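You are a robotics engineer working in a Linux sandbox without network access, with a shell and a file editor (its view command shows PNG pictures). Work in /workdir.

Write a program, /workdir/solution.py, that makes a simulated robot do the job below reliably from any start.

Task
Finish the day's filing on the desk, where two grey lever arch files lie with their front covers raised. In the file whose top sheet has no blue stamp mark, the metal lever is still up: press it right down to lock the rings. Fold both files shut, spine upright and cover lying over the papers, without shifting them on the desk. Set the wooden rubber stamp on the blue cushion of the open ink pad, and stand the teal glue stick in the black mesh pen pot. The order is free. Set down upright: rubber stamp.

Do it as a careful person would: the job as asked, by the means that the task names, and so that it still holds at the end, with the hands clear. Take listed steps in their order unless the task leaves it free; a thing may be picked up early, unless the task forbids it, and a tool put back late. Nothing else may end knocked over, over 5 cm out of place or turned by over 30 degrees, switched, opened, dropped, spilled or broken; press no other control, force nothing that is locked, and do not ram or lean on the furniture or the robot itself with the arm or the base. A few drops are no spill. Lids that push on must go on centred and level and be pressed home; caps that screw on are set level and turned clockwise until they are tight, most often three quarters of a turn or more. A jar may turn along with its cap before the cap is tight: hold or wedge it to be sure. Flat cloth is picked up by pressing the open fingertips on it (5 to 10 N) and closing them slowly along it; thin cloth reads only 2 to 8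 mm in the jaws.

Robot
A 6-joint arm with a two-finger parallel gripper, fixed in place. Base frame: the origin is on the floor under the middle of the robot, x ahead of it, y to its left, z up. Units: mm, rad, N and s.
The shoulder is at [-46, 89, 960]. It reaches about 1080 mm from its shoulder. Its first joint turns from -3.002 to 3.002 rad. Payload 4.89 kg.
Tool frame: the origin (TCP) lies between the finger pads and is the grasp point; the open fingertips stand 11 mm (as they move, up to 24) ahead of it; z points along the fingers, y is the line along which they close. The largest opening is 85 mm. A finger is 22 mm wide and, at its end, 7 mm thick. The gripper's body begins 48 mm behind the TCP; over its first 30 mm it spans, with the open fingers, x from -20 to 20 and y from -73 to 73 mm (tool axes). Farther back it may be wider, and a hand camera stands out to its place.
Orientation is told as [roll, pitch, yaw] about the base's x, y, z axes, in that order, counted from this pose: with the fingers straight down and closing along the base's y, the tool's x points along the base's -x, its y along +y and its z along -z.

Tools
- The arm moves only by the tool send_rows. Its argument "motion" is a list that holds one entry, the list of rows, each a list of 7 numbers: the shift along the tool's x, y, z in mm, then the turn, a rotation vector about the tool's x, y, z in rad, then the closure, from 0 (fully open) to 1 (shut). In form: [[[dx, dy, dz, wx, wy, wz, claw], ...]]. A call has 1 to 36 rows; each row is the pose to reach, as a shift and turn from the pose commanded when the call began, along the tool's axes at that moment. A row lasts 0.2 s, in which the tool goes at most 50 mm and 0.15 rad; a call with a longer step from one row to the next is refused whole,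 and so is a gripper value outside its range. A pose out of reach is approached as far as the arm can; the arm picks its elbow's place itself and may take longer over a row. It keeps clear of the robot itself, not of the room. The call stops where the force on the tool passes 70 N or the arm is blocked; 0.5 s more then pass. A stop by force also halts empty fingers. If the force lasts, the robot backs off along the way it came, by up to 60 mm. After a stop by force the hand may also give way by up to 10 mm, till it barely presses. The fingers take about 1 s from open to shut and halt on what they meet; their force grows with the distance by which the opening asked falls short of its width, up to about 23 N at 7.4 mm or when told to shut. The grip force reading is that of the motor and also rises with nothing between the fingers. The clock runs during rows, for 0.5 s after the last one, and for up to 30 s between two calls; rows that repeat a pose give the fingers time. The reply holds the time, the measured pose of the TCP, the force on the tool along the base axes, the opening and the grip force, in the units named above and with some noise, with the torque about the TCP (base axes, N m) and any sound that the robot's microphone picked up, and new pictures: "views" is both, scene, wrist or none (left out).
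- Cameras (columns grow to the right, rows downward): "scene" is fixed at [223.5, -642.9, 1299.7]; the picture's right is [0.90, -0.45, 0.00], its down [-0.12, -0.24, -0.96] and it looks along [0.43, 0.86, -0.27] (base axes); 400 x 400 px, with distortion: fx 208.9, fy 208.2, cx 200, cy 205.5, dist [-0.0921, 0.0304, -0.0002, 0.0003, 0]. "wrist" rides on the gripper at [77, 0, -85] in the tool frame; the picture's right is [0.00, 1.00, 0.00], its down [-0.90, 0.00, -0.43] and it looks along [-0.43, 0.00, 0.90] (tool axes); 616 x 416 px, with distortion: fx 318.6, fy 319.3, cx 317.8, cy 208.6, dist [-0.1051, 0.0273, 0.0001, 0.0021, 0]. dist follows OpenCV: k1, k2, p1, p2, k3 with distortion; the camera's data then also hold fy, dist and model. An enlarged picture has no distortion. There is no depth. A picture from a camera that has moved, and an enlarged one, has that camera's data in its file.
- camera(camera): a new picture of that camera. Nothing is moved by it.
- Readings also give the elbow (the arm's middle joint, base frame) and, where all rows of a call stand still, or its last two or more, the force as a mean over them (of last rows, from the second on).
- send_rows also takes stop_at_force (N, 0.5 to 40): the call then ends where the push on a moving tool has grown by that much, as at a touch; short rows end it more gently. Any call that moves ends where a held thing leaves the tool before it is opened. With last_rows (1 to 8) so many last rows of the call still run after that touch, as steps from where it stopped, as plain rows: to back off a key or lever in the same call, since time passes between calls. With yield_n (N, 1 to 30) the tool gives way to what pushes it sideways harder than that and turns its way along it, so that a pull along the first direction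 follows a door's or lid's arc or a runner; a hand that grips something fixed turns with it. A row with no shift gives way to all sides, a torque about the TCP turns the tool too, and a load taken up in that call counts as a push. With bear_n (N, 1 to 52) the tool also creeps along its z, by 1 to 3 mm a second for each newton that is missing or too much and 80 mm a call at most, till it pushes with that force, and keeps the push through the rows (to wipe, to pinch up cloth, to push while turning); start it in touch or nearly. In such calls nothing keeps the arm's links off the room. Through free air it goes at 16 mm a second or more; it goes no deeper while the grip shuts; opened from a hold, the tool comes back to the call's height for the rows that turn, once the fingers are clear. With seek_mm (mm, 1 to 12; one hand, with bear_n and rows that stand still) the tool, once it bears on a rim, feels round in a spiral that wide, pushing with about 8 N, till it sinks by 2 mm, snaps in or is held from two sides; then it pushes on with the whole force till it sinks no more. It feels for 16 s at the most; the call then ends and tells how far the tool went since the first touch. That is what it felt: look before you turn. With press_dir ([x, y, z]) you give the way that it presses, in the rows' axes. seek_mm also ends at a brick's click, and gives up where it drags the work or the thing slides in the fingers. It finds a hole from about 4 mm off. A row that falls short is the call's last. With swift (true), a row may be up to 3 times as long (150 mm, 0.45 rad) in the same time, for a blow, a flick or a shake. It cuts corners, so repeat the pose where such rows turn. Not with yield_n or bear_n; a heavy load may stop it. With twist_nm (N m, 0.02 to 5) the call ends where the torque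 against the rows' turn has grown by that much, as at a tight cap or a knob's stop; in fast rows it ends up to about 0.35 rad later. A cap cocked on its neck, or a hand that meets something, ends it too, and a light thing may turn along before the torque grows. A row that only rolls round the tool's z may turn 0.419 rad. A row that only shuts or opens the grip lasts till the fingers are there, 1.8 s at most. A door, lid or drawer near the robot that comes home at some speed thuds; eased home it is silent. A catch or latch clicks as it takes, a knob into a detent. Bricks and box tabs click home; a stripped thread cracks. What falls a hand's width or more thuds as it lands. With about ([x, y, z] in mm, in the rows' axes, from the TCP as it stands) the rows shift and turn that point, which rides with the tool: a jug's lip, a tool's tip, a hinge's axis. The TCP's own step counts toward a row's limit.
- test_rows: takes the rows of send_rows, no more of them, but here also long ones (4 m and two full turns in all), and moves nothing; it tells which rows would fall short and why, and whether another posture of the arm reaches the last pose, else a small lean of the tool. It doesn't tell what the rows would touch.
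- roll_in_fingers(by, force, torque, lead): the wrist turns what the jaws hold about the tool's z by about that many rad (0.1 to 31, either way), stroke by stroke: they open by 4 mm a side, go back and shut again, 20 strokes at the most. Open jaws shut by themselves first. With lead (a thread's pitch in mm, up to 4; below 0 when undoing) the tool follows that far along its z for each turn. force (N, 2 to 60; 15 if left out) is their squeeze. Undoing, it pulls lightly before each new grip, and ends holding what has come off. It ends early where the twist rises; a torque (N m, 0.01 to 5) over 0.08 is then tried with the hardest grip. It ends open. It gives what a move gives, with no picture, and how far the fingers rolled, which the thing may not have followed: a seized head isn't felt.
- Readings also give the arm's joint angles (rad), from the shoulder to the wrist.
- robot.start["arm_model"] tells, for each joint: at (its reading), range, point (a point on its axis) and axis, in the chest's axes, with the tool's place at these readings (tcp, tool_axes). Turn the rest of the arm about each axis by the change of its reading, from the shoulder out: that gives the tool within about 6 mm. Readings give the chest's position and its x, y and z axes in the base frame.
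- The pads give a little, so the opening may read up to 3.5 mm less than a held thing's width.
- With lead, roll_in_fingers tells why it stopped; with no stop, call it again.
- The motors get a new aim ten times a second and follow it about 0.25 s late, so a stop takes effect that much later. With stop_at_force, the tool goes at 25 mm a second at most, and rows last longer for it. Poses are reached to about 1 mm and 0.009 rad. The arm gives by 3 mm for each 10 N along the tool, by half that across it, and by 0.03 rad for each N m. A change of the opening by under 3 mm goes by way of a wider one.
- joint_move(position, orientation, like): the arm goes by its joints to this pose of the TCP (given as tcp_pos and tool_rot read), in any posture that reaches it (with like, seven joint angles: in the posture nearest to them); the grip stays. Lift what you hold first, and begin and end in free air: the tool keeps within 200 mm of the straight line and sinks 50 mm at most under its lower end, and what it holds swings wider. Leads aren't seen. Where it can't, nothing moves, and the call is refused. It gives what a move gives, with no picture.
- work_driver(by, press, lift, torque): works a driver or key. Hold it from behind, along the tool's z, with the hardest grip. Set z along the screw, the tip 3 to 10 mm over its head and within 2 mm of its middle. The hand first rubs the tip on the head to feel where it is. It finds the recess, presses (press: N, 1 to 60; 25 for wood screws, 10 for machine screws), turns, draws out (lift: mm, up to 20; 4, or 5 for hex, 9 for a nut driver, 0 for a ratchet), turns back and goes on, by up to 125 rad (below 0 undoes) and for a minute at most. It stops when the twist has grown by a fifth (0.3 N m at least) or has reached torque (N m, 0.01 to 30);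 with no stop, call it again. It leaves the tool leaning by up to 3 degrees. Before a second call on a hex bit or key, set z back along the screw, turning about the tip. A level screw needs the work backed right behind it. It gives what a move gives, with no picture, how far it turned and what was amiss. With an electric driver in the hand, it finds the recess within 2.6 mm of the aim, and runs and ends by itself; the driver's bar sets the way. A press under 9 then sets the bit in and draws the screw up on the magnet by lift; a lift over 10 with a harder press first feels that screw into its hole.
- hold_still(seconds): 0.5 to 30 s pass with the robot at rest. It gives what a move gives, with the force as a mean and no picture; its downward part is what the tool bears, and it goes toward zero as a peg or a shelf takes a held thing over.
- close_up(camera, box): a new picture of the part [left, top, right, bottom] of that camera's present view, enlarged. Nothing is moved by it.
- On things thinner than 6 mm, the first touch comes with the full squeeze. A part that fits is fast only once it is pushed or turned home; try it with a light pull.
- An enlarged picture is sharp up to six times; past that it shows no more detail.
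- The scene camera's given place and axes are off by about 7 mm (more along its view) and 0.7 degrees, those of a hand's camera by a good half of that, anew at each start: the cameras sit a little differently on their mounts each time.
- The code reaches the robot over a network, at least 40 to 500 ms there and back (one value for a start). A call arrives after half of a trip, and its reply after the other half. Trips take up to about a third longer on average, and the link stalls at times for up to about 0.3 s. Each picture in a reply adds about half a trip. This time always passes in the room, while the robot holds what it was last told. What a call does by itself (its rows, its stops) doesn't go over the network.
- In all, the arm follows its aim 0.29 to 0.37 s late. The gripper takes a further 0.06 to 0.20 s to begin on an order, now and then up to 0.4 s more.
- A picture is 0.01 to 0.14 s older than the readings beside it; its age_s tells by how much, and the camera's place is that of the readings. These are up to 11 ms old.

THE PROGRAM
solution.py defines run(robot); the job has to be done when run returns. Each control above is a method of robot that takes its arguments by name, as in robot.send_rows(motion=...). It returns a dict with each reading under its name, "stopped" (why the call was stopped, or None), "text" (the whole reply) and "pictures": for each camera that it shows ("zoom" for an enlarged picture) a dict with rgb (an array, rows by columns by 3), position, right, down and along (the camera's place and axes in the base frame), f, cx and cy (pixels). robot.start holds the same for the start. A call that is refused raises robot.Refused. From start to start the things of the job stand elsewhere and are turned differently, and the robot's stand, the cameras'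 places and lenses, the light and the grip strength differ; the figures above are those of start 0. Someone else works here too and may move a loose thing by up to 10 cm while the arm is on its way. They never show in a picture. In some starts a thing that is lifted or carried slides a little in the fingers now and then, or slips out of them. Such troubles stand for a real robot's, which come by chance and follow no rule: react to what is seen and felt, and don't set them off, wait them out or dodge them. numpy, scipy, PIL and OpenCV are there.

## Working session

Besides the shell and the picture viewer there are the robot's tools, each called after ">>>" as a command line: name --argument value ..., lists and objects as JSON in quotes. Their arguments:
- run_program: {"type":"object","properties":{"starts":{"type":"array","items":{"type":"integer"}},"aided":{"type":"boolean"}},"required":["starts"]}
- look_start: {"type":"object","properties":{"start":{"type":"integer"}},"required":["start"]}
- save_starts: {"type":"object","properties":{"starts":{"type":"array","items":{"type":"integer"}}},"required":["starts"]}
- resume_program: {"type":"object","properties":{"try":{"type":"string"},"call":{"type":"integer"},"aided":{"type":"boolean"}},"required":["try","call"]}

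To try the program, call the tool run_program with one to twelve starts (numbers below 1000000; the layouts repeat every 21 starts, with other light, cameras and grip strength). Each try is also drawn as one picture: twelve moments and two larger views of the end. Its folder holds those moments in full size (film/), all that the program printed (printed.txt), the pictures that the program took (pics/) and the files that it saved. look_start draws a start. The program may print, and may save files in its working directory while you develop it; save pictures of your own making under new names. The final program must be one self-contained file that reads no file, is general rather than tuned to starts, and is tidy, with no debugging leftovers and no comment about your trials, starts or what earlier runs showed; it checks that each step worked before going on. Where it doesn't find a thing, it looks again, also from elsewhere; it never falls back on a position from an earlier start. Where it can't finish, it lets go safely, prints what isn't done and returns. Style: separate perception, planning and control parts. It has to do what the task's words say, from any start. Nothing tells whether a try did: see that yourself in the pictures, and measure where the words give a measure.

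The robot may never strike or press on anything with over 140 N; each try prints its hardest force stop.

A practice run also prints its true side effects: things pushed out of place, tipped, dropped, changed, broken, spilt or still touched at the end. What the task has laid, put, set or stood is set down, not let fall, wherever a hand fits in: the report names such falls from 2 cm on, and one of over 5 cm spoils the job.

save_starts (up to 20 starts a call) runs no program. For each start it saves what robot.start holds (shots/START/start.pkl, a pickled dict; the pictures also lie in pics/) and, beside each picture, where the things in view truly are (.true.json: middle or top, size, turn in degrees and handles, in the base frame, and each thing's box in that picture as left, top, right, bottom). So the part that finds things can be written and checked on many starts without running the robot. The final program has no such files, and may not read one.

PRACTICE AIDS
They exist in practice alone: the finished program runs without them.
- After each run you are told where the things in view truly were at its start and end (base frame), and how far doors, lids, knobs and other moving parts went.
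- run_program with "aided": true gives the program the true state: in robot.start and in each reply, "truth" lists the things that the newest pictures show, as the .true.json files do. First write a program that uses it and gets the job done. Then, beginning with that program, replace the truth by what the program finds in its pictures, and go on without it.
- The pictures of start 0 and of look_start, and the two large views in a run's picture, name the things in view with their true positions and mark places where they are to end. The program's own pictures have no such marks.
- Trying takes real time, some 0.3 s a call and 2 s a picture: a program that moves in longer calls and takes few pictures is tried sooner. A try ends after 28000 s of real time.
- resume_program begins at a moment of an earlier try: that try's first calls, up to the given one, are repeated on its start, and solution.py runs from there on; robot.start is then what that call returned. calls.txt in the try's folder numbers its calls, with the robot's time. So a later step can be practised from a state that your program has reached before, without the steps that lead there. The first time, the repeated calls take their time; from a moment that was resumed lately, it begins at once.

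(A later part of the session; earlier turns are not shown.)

```bash
cd /workdir; md5sum solution.py dev/clean_v1.py; ls runs | tail -15; for s in 101 102 103 104 105 106 107 108 109 110; do echo $s $(wc -l < runs/029_start$s/calls.txt) $(wc -c < runs/029_start$s/printed.txt); done
```

```text
a05c4690743f8996c15cbfbeec5aa96a  solution.py
a05c4690743f8996c15cbfbeec5aa96a  dev/clean_v1.py
026_start83
027_start75
028_start75
028_start76
028_start81
029_start101
029_start102
029_start103
029_start104
029_start105
029_start106
029_start107
029_start108
029_start109
029_start110
101 245 0
102 253 0
103 272 0
104 241 0
105 252 0
106 251 0
107 244 0
108 242 0
109 241 0
110 244 0
```

View /workdir/runs/029_start103/film.png

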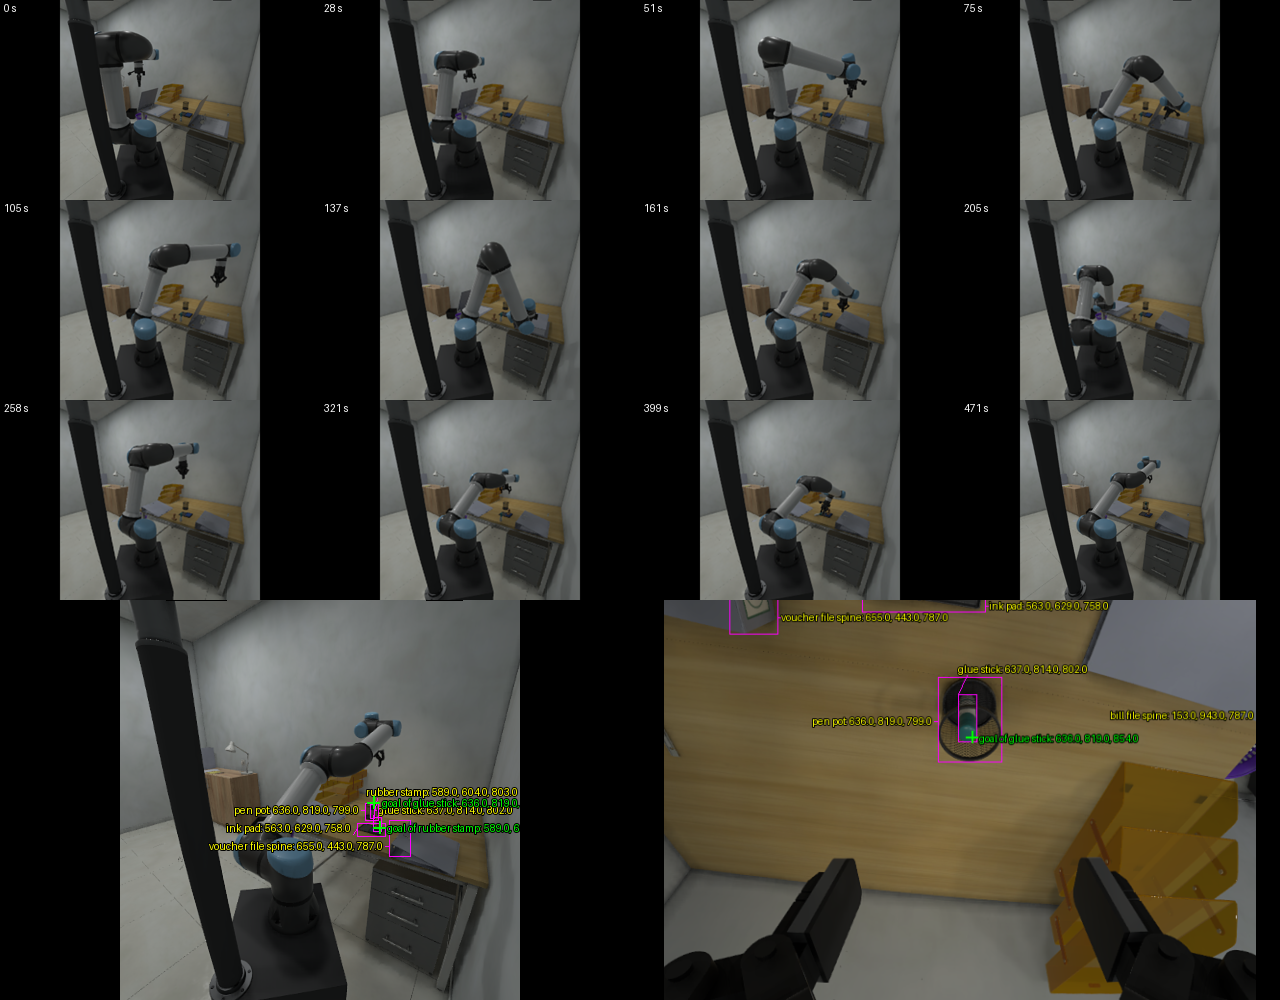

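```bash
cd /workdir; ls runs/029_start103; ls runs/029_start103/pics | wc -l; sed -n 165,272p runs/029_start103/calls.txt | cut -c1-170
```

```text
calls.txt
film
film.png
pics
printed.txt
solution.py
96
165 305.6 s send_rows
166 307.7 s send_rows
167 309.4 s send_rows
168 309.7 s test_rows
169 311.6 s send_rows
170 312.7 s joint_move
171 312.9 s camera
172 313.4 s test_rows
173 314.7 s send_rows
174 315.8 s joint_move
175 316.0 s camera
176 316.5 s test_rows
177 318.7 s send_rows
178 319.8 s joint_move
179 320.1 s camera
180 320.6 s test_rows
181 323.7 s send_rows
182 324.9 s joint_move
183 325.1 s camera
184 329.1 s send_rows
185 329.4 s test_rows
186 335.7 s send_rows
187 340.2 s send_rows
188 341.3 s joint_move
189 341.6 s camera
190 345.3 s send_rows
191 345.6 s camera
192 346.9 s send_rows
193 348.8 s send_rows
194 349.0 s camera
195 351.2 s send_rows
196 351.5 s test_rows
197 355.4 s send_rows
198 357.4 s send_rows
199 359.7 s send_rows
200 360.0 s test_rows
201 365.9 s send_rows
202 371.6 s send_rows
203 372.7 s joint_move
204 372.9 s camera
205 373.5 s test_rows
206 376.8 s send_rows
207 377.9 s joint_move
208 378.1 s camera
209 378.9 s test_rows
210 381.4 s send_rows
211 382.5 s joint_move
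212 382.9 s camera
213 383.4 s test_rows
214 385.8 s send_rows
215 386.9 s joint_move
216 387.2 s camera
217 389.3 s send_rows
218 389.5 s test_rows
219 393.5 s send_rows
220 394.6 s joint_move
221 394.9 s camera
222 398.6 s send_rows
223 398.9 s camera
224 400.1 s send_rows
225 401.8 s send_rows
226 402.1 s camera
227 404.2 s send_rows
228 404.5 s test_rows
229 412.6 s send_rows
230 413.8 s joint_move
231 414.1 s camera
232 415.4 s send_rows
233 420.2 s send_rows
234 423.1 s send_rows
235 425.0 s send_rows
236 427.1 s send_rows
237 429.0 s send_rows
238 429.3 s test_rows
239 432.4 s send_rows
240 433.6 s joint_move
241 433.9 s camera
242 434.3 s test_rows
243 435.6 s send_rows
244 436.7 s joint_move
245 437.0 s camera
246 437.5 s test_rows
247 441.6 s send_rows
248 442.7 s joint_move
249 443.0 s camera
250 443.8 s test_rows
251 448.9 s send_rows
252 450.1 s joint_move
253 450.3 s camera
254 451.1 s test_rows
255 455.1 s send_rows
256 456.3 s joint_move
257 456.6 s camera
258 457.1 s test_rows
259 458.4 s send_rows
260 459.6 s joint_move
261 459.8 s camera
262 460.4 s test_rows
263 462.5 s send_rows
264 463.7 s joint_move
265 463.9 s camera
266 464.3 s test_rows
267 465.7 s send_rows
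268 466.8 s joint_move
269 467.2 s camera
270 467.6 s test_rows
271 469.5 s send_rows
272 470.6 s joint_move
```

```bash
cd /workdir; cat dev/src/50_task.py
```

```text
# ======================================================================================
# The job
# ======================================================================================

class Lookout:
    """Takes the camera where it is needed and keeps the scene up to date."""

    def __init__(self, arm):
        self.arm, self.optics = arm, Optics()
        self.scene = self.load = None

    @property
    def held(self):
        return self.load and self.load.kind

    def space(self, but=()):
        solids = scene_solids(self.scene, [*but, self.held])
        if self.load is None:
            return Space(self.arm.kinematics, solids, self.arm.asked_opening)
        return Space(self.arm.kinematics, solids, self.held.width,
                     thing_spheres(self.held, self.load.grip))

    def picture(self):
        """A view from where the hand is; None until the desk has come into sight."""
        picture = self.arm.robot.camera(camera="wrist")["pictures"]["wrist"]
        if self.optics.wood is None:
            self.optics.wood = desk_tint(picture["rgb"])
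        if self.optics.wood is not None:
            return View(picture, self.optics, self.arm.tool, self.arm.opening)
        return None

    def go_to_see(self, space, *viewpoint):
        """Go to a viewpoint; an empty hand is opened there, out of the camera's way."""
        self.arm.travel(space, space.admitted(view_plans(self.arm.kinematics, *viewpoint), 15.0))
        if self.load is None and self.arm.asked_opening < FULL_OPENING:
            self.arm.set_opening(FULL_OPENING)

    def look(self, space, *viewpoint):
        self.go_to_see(space, *viewpoint)
        return self.picture()

    def stand_back(self):
        space = self.space()
        height = DESK_HEIGHT + TRAY_HEIGHT + LIFT
        self.arm.travel(space, [[space.raised(self.arm.aim, height)]])

    def look_over(self, space, direction):
        target = self.arm.kinematics.base * [1, 1, 0] + 720.0 * heading(direction)
        return self.look(space, target + DESK_HEIGHT * UP, direction, 0.52, 680.0)

    def look_at_file(self, space, file, slope=0.4, roll=0.0):
        return self.look(space, placed(file.frame, [0, -90, 40]),
                         bearing(file.frame[:3, 0]) + 0.3, slope, 500.0, roll)

    def survey(self):
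        """Find the desk and both files; returns the file whose top sheet bears no blue mark."""
        kinematics = self.arm.kinematics
        everything = Box(np.eye(4), (-3000, -3000, 0), (3000, 3000, DESK_HEIGHT + COVER))
        space = Space(kinematics, [everything], FULL_OPENING)
        self.arm.follow([space.raised(self.arm.aim, DESK_HEIGHT + COVER + 130.0)])
        facing = bearing(self.arm.tool[:3, 3] - kinematics.base)
        for direction in (facing, 0.0, 0.8, -0.8):
            views = [self.look_over(space, direction)]
            if views[0] is not None:
                break
        else:
            raise Trouble("the desk was not found")
        studied = []
        for swings in ((0.6, 0.1, -0.5), (-0.25, 0.35), (0.85, -0.7)):
            yaw = desk_direction(views)
            views += [self.look_over(space, yaw + swing) for swing in swings]
            yaw = desk_direction(views)
            space.solids = [everything, *room_solids(measure_desk(views, yaw))]
            for _ in range(2):
                for file in spot_files(views, yaw)[:3]:
                    if all(gap(file.frame, frame)[0] > 60.0 for frame in studied):
                        studied.append(file.frame)
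                        views += [self.look_at_file(space, file),
                                  self.look_at_file(space, file, 0.6, -1.2)]
            self.optics.mount = np.eye(4)
            files, shares = fit_files(views, spot_files(views, yaw)[:3], calibrate=True)
            files = [file for file, share in zip(files, shares) if share > 0.65]
            inks = [ink_area(views, file) for file in files]
            if len(files) == 2 and None not in inks and max(inks) > 2 * min(inks) + 60:
                self.scene = Scene(measure_desk(views, yaw), sorted(
                    files, key=lambda file: file.frame[:3, 3] @ heading(yaw + np.pi / 2)))
                return files[int(np.argmin(inks))]
        raise Trouble("two open files, one with a blue mark, were not found")

    def study(self, file):
        """Look where a file lies now and how far it is folded."""
        others = [other for other in self.scene.files if other is not file]
        views, frame = [], file.frame
        for slope, roll in ((0.4, 0.0), (0.6, -1.2), (0.25, 0.6)):
            views.append(self.look_at_file(self.space(), file, slope, roll))
            if len(views) > 1:
                spotted = spot_files(views, bearing(file.frame[:3, 0]))
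                frame = min((one.frame for one in spotted if gap(one.frame, file.frame)[0] < 150),
                            key=lambda one: gap(one, file.frame)[0], default=frame)
            fits = [fit_files(views, [File(frame, *angles)], others)
                    for angles in ((0.0, COVER_STOP), (RING_REST, COVER_STOP), SHUT)]
            (best,), (share,) = max(fits, key=lambda fit: fit[1][0]
                                    + 0.1 * (abs(fit[0][0].spine - file.spine) < 0.2))
            if share > 0.65:
                file.frame, file.spine, file.cover = best.frame, best.spine, best.cover
                return
        raise Trouble("a file was not found again")

    def confirm_file(self, file):
        """Make sure, from where the hand is, that a file has not been moved meanwhile."""
        (seen,), (share,) = fit_files([self.picture()], [file])
        if share < 0.4 or gap(seen.frame, file.frame)[0] > 7.0:
            raise Trouble("a file is not where it was seen")

    def watch(self):
        """Check all small things against a new picture; those that are gone are put in doubt."""
        view, things = self.picture(), self.scene.things
        if self.load is not None:
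            self.load.update(view)
            things[self.held] = view.tool @ self.load.grip
        for kind in (STAMP, GLUE, PAD, POT):
            if (kind in things and kind is not self.held
                    and self.scene.confirm(kind, view) is False):
                self.scene.doubt(kind)
        return view

    def look_at(self, point, swing=0.0, distance=330.0):
        direction = bearing(point - self.arm.kinematics.base) + swing
        self.go_to_see(self.space(), point + 40.0 * UP, direction, 0.3, distance)
        return self.watch()

    def views_of(self, viewpoints):
        """Views from those of the viewpoints that the arm can get to."""
        views = []
        for viewpoint in viewpoints:
            with contextlib.suppress(NoWay):
                views.append(self.look_at(*viewpoint))
        return views

    def find_things(self):
        """Look for every small thing that is missing or in doubt, from more and more places."""
        scene, views = self.scene, []
        for kind in list(scene.doubted):
            near = np.append(scene.things[kind][:2, 3], DESK_HEIGHT)
            pair = self.views_of([(near, swing, 400.0) for swing in (0.5, -0.5)])
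            if len(pair) < 2 or not scene.find(kind, pair, near):
                del scene.things[kind]
            scene.doubted.remove(kind)
        middle = np.mean([placed(file.frame, [0, -BOARD / 2, 0]) for file in scene.files], axis=0)
        for ahead, aside, swing in ((60, -60, -0.3), (60, 60, 0.3), (280, 0, 0.0), (-60, 0, 0.0),
                                    (250, -350, 0.2), (250, 350, -0.2)):
            missing = [kind for kind in (PAD, POT, STAMP, GLUE)
                       if kind not in scene.things and kind not in scene.lost]
            if not missing:
                return
            views += self.views_of([(middle + scene.desk.frame[:3, :2] @ [ahead, aside],
                                     swing, 560.0)])
            for kind in missing * (len(views) > 1):
                scene.find(kind, views[-3:])
        scene.lost += [kind for kind in (PAD, POT, STAMP, GLUE) if kind not in scene.things]

    def inspect(self, kind):
        """See a thing from close by; returns its pose."""
        for swing in (0.0, 0.5, -0.5):
            self.find_things()
            if kind not in self.scene.things:
                break
            if not self.views_of([(self.scene.things[kind][:3, 3], swing)]):
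                self.scene.doubt(kind)
            if not self.scene.doubted:
                break
        if kind not in self.scene.things or kind in self.scene.doubted:
            raise Trouble(f"the {kind.name} was not found")
        return self.scene.things[kind]


class FileWork:
    """Locks levers and folds covers."""

    def __init__(self, arm, lookout):
        self.arm, self.lookout = arm, lookout
        self.pressed = False
        self.folded = []

    def approach(self, file, plans, opening, near=()):
        """Go to the start of the first plan that keeps clear of all but the file itself."""
        self.arm.set_opening(opening)
        around = self.lookout.space(but=[file])
        around.solids += near
        return self.arm.travel(self.lookout.space(), around.admitted(plans, 8.0))

    def lock_lever(self, file):
        """Sweep the lever down, and again till the fingers no longer feel it on its arc."""
        self.lookout.study(file)
        for _ in range(3):
            plan = self.approach(file, lever_plans(self.arm.kinematics, file.frame), 0.0,
                                 board_solids(file)[2:])
            self.lookout.confirm_file(file)
            idle = self.arm.rest()
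            if self.arm.follow(plan[1:2], 5.0, stop_at_force=3.0):
                raise Trouble("the fingers met something behind the lever")
            self.arm.follow(plan[2:-4], 5.0)
            felt = np.linalg.norm(self.arm.rest() - idle) > 1.0
            if felt:
                self.arm.follow(plan[-4:], 5.0)
            self.arm.follow([shifted(self.arm.aim, 20.0 * UP),
                             shifted(self.arm.aim, 20.0 * UP - 90.0 * self.arm.aim[:3, 2])], 15.0)
            if not felt and self.pressed:
                return
            if not felt:
                raise Trouble("the lever was not felt")
            self.pressed = True
        raise Trouble("the lever springs back")

    def fold(self, file):
        """Shut a file: lower the cover, draw the spine up, press the eyelets over the rings."""
        self.lookout.study(file)
        if file in self.folded and file.spine > SHUT[0] - 0.1:
            return
        if file.raised:
            self.lower_cover(file)
        for force in (11.0, 11.0, 12.0, 14.0, 16.0):
            height = self.press_cover(file, force)
            if height <= SHUT_HEIGHT + 7:
                file.spine, file.cover = SHUT
                self.folded.append(file)
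                return
            if height >= ON_RINGS:
                self.draw_spine_up(file)
        raise Trouble("the cover does not stay down")

    def lower_cover(self, file):
        """Take the cover's edge between the parted fingers and ease it down on to the rings."""
        plan = self.approach(file, fork_plans(self.arm.kinematics, file.frame), FORK_OPENING)
        self.lookout.confirm_file(file)
        away = plan[-1][:3, 3] - plan[-2][:3, 3]
        try:
            if self.arm.follow(plan[1:2], 4.0, stop_at_force=1.5):
                raise Trouble("the fingers met the cover's edge")
            self.arm.follow(plan[2:-1], 6.0)
            file.spine, file.cover = RING_REST, COVER_STOP
        finally:
            self.arm.shift(away, 10.0)
        self.arm.shift(LIFT * UP - 0.3 * away, 20.0)

    def draw_spine_up(self, file):
        """Bear on the cover beside its fold and draw it over the rings."""
        points = [(0, 14, SPINE + 30), (0, 14, ON_RINGS), (0, -10, SPINE)]
        plan = self.approach(file, press_plans(self.arm.kinematics, file.frame, points), 0.0)
        if self.arm.follow(plan[1:2], 3.0, stop_at_force=2.0):
            self.arm.drag(-24.0 * file.frame[:3, 1], 8.0)
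        self.arm.shift(40.0 * UP, 15.0)

    def press_cover(self, file, force):
        """Feel the cover's height, pressing it down first if its eyelets have met the rings."""
        low = SHUT_HEIGHT - 8
        points = [(0, -130, SPINE + 25), (0, -130, low), (0, -137, low)]
        plan = self.approach(file, press_plans(self.arm.kinematics, file.frame, points), 0.0)

        def feel():
            self.arm.follow(plan[1:2], 3.0, stop_at_force=2.0)
            return low + self.arm.tool[2, 3] - plan[1][2, 3]

        height = feel()
        if SHUT_HEIGHT + 4 < height < ON_RINGS:
            self.arm.follow(plan[2:], 2.0, stop_at_force=force)
            self.arm.follow([shifted(plan[1], (height + 8 - low) * UP)], 10.0)
            height = feel()
        self.arm.follow(plan[:1], 15.0)
        return height


class Tidying:
    """Picks small things up and sets them down."""

    def __init__(self, arm, lookout):
        self.arm, self.lookout = arm, lookout
        self.misses = dict.fromkeys(HOMES, 0)   # grasps or landings in a row that went amiss
        self.fallen = set()                     # kinds that slipped and were not set down since

    def put_away(self, kind):
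        """Bring a thing to its place, by way of a free spot on the desk if need be."""
        try:
            if any(self.advance(kind) for _ in range(8)):
                return
        except Trouble as trouble:
            self.misses[kind] = 0 if isinstance(trouble, Slipped) else self.misses[kind] + 1
            raise
        raise Trouble(f"the {kind.name} did not get to its place")

    def advance(self, kind):
        """Do what a thing needs next; tells whether it needs nothing more.

        One that has fallen into its place is lifted and set down anew, if the fingers fit.
        """
        lookout, scene = self.lookout, self.lookout.scene
        if lookout.load is not None:
            self.carry(lookout.held, home=self.misses[kind] < 2)
            return False
        lookout.inspect(HOMES[kind])
        lookout.inspect(kind)
        if HOMES[kind] in scene.things and scene.is_home(kind):
            return not (kind in self.fallen and self.misses[kind] < 2 and self.take_hold(kind))
        if not self.take_hold(kind):
            self.draw_out(kind)
        return False

    def take_hold(self, kind):
        """Try to pick a thing up; False if the fingers cannot close on it where it is."""
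        scene = self.lookout.scene
        if self.misses[kind] > 1 and scene.things[kind][2, 2] < 0.9:
            return False
        for spare in SPARES:
            plans = GraspPlanner(self.arm.kinematics, scene, kind, spare).pick_plans()
            if plans:
                self.pick_up(kind, plans, kind.width + spare)
                return True
        return False

    def draw_out(self, kind):
        """Draw a thing out of a corner where the fingers cannot close on it."""
        arm, lookout = self.arm, self.lookout
        self.misses[kind] = 0
        arm.set_opening(0.0)
        _, start, end = arm.travel(lookout.space(), drag_plans(arm.kinematics, lookout.scene, kind))
        stroke = (end - start)[:3, 3]
        lookout.scene.doubt(kind)
        if arm.follow([start], 3.0, stop_at_force=2.0):
            arm.drag(18.0 * unit(stroke), 4.0)
        else:
            arm.shift(stroke, 4.0, stop_at_force=4.0)
        arm.follow([shifted(arm.aim, LIFT * UP - 10.0 * unit(stroke))], 15.0)

    def pick_up(self, kind, plans, opening):
        """Grasp a thing and lift it, unless a last look shows that something has been moved."""
        lookout, scene = self.lookout, self.lookout.scene
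        planned = placed(scene.things[kind], kind.hold * UP)
        self.arm.set_opening(opening)
        plan = self.arm.travel(lookout.space(), plans)
        for stage in range(2):
            lookout.watch()
            if scene.doubted:
                self.arm.follow(plan[:1], 15.0)
                return
            offset = placed(scene.things[kind], kind.hold * UP) - planned
            path = [shifted(tool, offset) for tool in plan[stage:]]
            if self.arm.follow(path, 5.0, stop_at_force=2.5):
                scene.doubt(kind)
                raise Trouble(f"the fingers met something at the {kind.name}")
        self.arm.set_opening(0.0)
        if not kind.width - 6.0 < self.arm.opening < kind.width + 3.0:
            self.arm.set_opening(opening)
            scene.doubt(kind)
            raise Trouble(f"the {kind.name} is not between the fingers")
        lookout.load = Load(kind, inverse(self.arm.tool) @ scene.things[kind])
        self.misses[kind] = 0
        lookout.watch()
        self.arm.shift(HOVER * UP, 6.0)

    def carry(self, kind, home):
        """Take the held thing over its goal, correct for what a look shows, and set it down."""
        arm, lookout = self.arm, self.lookout
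        for looks in range(6):
            lookout.find_things()
            plans = GraspPlanner(arm.kinematics, lookout.scene, kind).place_plans(
                arm.angles[6], lookout.load.grip, home)
            arrived = [plan for plan in plans if np.less(gap(plan[0], arm.aim), (6, 0.06)).all()]
            if looks and arrived:
                return self.set_down(kind, *arrived[0])
            arm.travel(lookout.space(), plans, 25.0)
            lookout.watch()
        raise Trouble(f"the {kind.name} could not be brought over its place")

    def set_down(self, kind, above, tool):
        self.arm.follow([above], 5.0)
        if self.arm.follow([shifted(tool, 15.0 * UP)], 5.0, stop_at_force=2.5):
            self.arm.follow([above], 15.0)
            raise Trouble(f"the {kind.name} met something on its way down")
        if not self.arm.follow([shifted(tool, -12.0 * UP)], 1.5, stop_at_force=2.0):
            self.arm.follow([above], 15.0)
            raise Trouble(f"the {kind.name} found nothing to stand on")
        self.release(tool)

    def park(self):
        self.carry(self.lookout.held, home=False)

    def lower_and_release(self):
        """Let the held thing down by touch on to whatever lies below it."""
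        self.arm.shift((DESK_HEIGHT - self.arm.aim[2, 3]) * UP, 5.0, stop_at_force=2.0)
        self.lookout.scene.doubt(self.lookout.held)
        self.release(self.arm.tool)

    def release(self, tool):
        lookout, kind = self.lookout, self.lookout.held
        lookout.scene.things[kind] = tool @ lookout.load.grip
        lookout.load, self.misses[kind] = None, 0
        self.fallen.discard(kind)
        self.arm.set_opening(kind.width + RELEASE)
        self.arm.shift(LIFT * UP, 10.0)
        self.arm.set_opening(FULL_OPENING)


class Clerk:
    """Takes the steps in turn, each with a few attempts, and notes what stays undone."""

    def __init__(self, robot):
        self.arm = Arm(robot)
        self.lookout = Lookout(self.arm)
        self.files = FileWork(self.arm, self.lookout)
        self.tidying = Tidying(self.arm, self.lookout)
        self.undone = []

    def attempt(self, wording, tries, step, *arguments):
        """Try a step till it works; tells whether it did. It ends with the hand empty."""
        for _ in range(tries):
            try:
                step(*arguments)
                return True
            except Trouble as trouble:
                reason = trouble
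                self.recover(trouble)
        self.undone.append(f"{wording} ({reason})")
        for let_go in (self.tidying.park, self.tidying.park, self.tidying.lower_and_release):
            if self.lookout.load is not None:
                try:
                    let_go()
                except Trouble as trouble:
                    self.recover(trouble)
        return False

    def recover(self, trouble):
        """Take note if the held thing is gone; an empty hand backs off upward and opens."""
        lookout, load = self.lookout, self.lookout.load
        if load and (isinstance(trouble, Slipped) or self.arm.opening < load.kind.width - 6):
            lookout.load = None
            lookout.scene.things[load.kind] = self.arm.tool @ load.grip
            lookout.scene.doubt(load.kind)
            self.tidying.fallen.add(load.kind)
        if lookout.load is None:
            with contextlib.suppress(Trouble):
                space = Space(self.arm.kinematics, [], FULL_OPENING)
                self.arm.follow([space.raised(self.arm.aim, self.arm.aim[2, 3] + LIFT)], 15.0)
                self.arm.set_opening(FULL_OPENING)

    def work(self):
        """Do the job, and go over it once more: a step that finds its work done only looks."""
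        try:
            unmarked = self.lookout.survey()
        except Trouble as trouble:
            self.undone.append(f"the whole job ({trouble})")
            return
        scene, locked = self.lookout.scene, False
        for _ in range(2):
            self.undone, scene.lost = [], []
            locked = locked or self.attempt("pressing the lever down", 3,
                                            self.files.lock_lever, unmarked)
            for file, side in zip(scene.files, ("right", "left")):
                if locked or file is not unmarked:
                    self.attempt(f"folding the {side} file", 3, self.files.fold, file)
                else:
                    self.undone.append(f"folding the {side} file (its lever is not down)")
            for kind, home in HOMES.items():
                self.attempt(f"putting the {kind.name} to the {home.name}", 6,
                             self.tidying.put_away, kind)
        with contextlib.suppress(Trouble):
            self.lookout.stand_back()


def run(robot):
    clerk = Clerk(robot)
    clerk.work()
    for line in clerk.undone:
        print("Not done:", line)
```

```bash
cd /workdir; ls runs/029_start103/pics | grep png | tr '\n' ' '; python3 - <<'E'
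from PIL import Image, ImageDraw
import glob
fs=sorted(glob.glob('runs/029_start103/pics/*wrist.png'))[-30:]
W,H=308,208
im=Image.new('RGB',(W*5,H*6))
for i,f in enumerate(fs):
    t=Image.open(f).resize((W,H)); ImageDraw.Draw(t).text((3,3),f.split('/')[-1],fill=(255,255,0)); im.paste(t,(W*(i%5),H*(i//5)))
im.save('/tmp/m103.png')
E
```

```text
000_scene.png 000_wrist.png 006_wrist.png 011_wrist.png 015_wrist.png 020_wrist.png 025_wrist.png 030_wrist.png 035_wrist.png 040_wrist.png 046_wrist.png 052_wrist.png 066_wrist.png 079_wrist.png 086_wrist.png 122_wrist.png 127_wrist.png 165_wrist.png 169_wrist.png 173_wrist.png 178_wrist.png 183_wrist.png 186_wrist.png 189_wrist.png 194_wrist.png 205_wrist.png 209_wrist.png 213_wrist.png 218_wrist.png 225_wrist.png 227_wrist.png 230_wrist.png 241_wrist.png 245_wrist.png 250_wrist.png 254_wrist.png 259_wrist.png 261_wrist.png 265_wrist.png 270_wrist.png 281_wrist.png 285_wrist.png 290_wrist.png 294_wrist.png 298_wrist.png 302_wrist.png 306_wrist.png 311_wrist.png 
```

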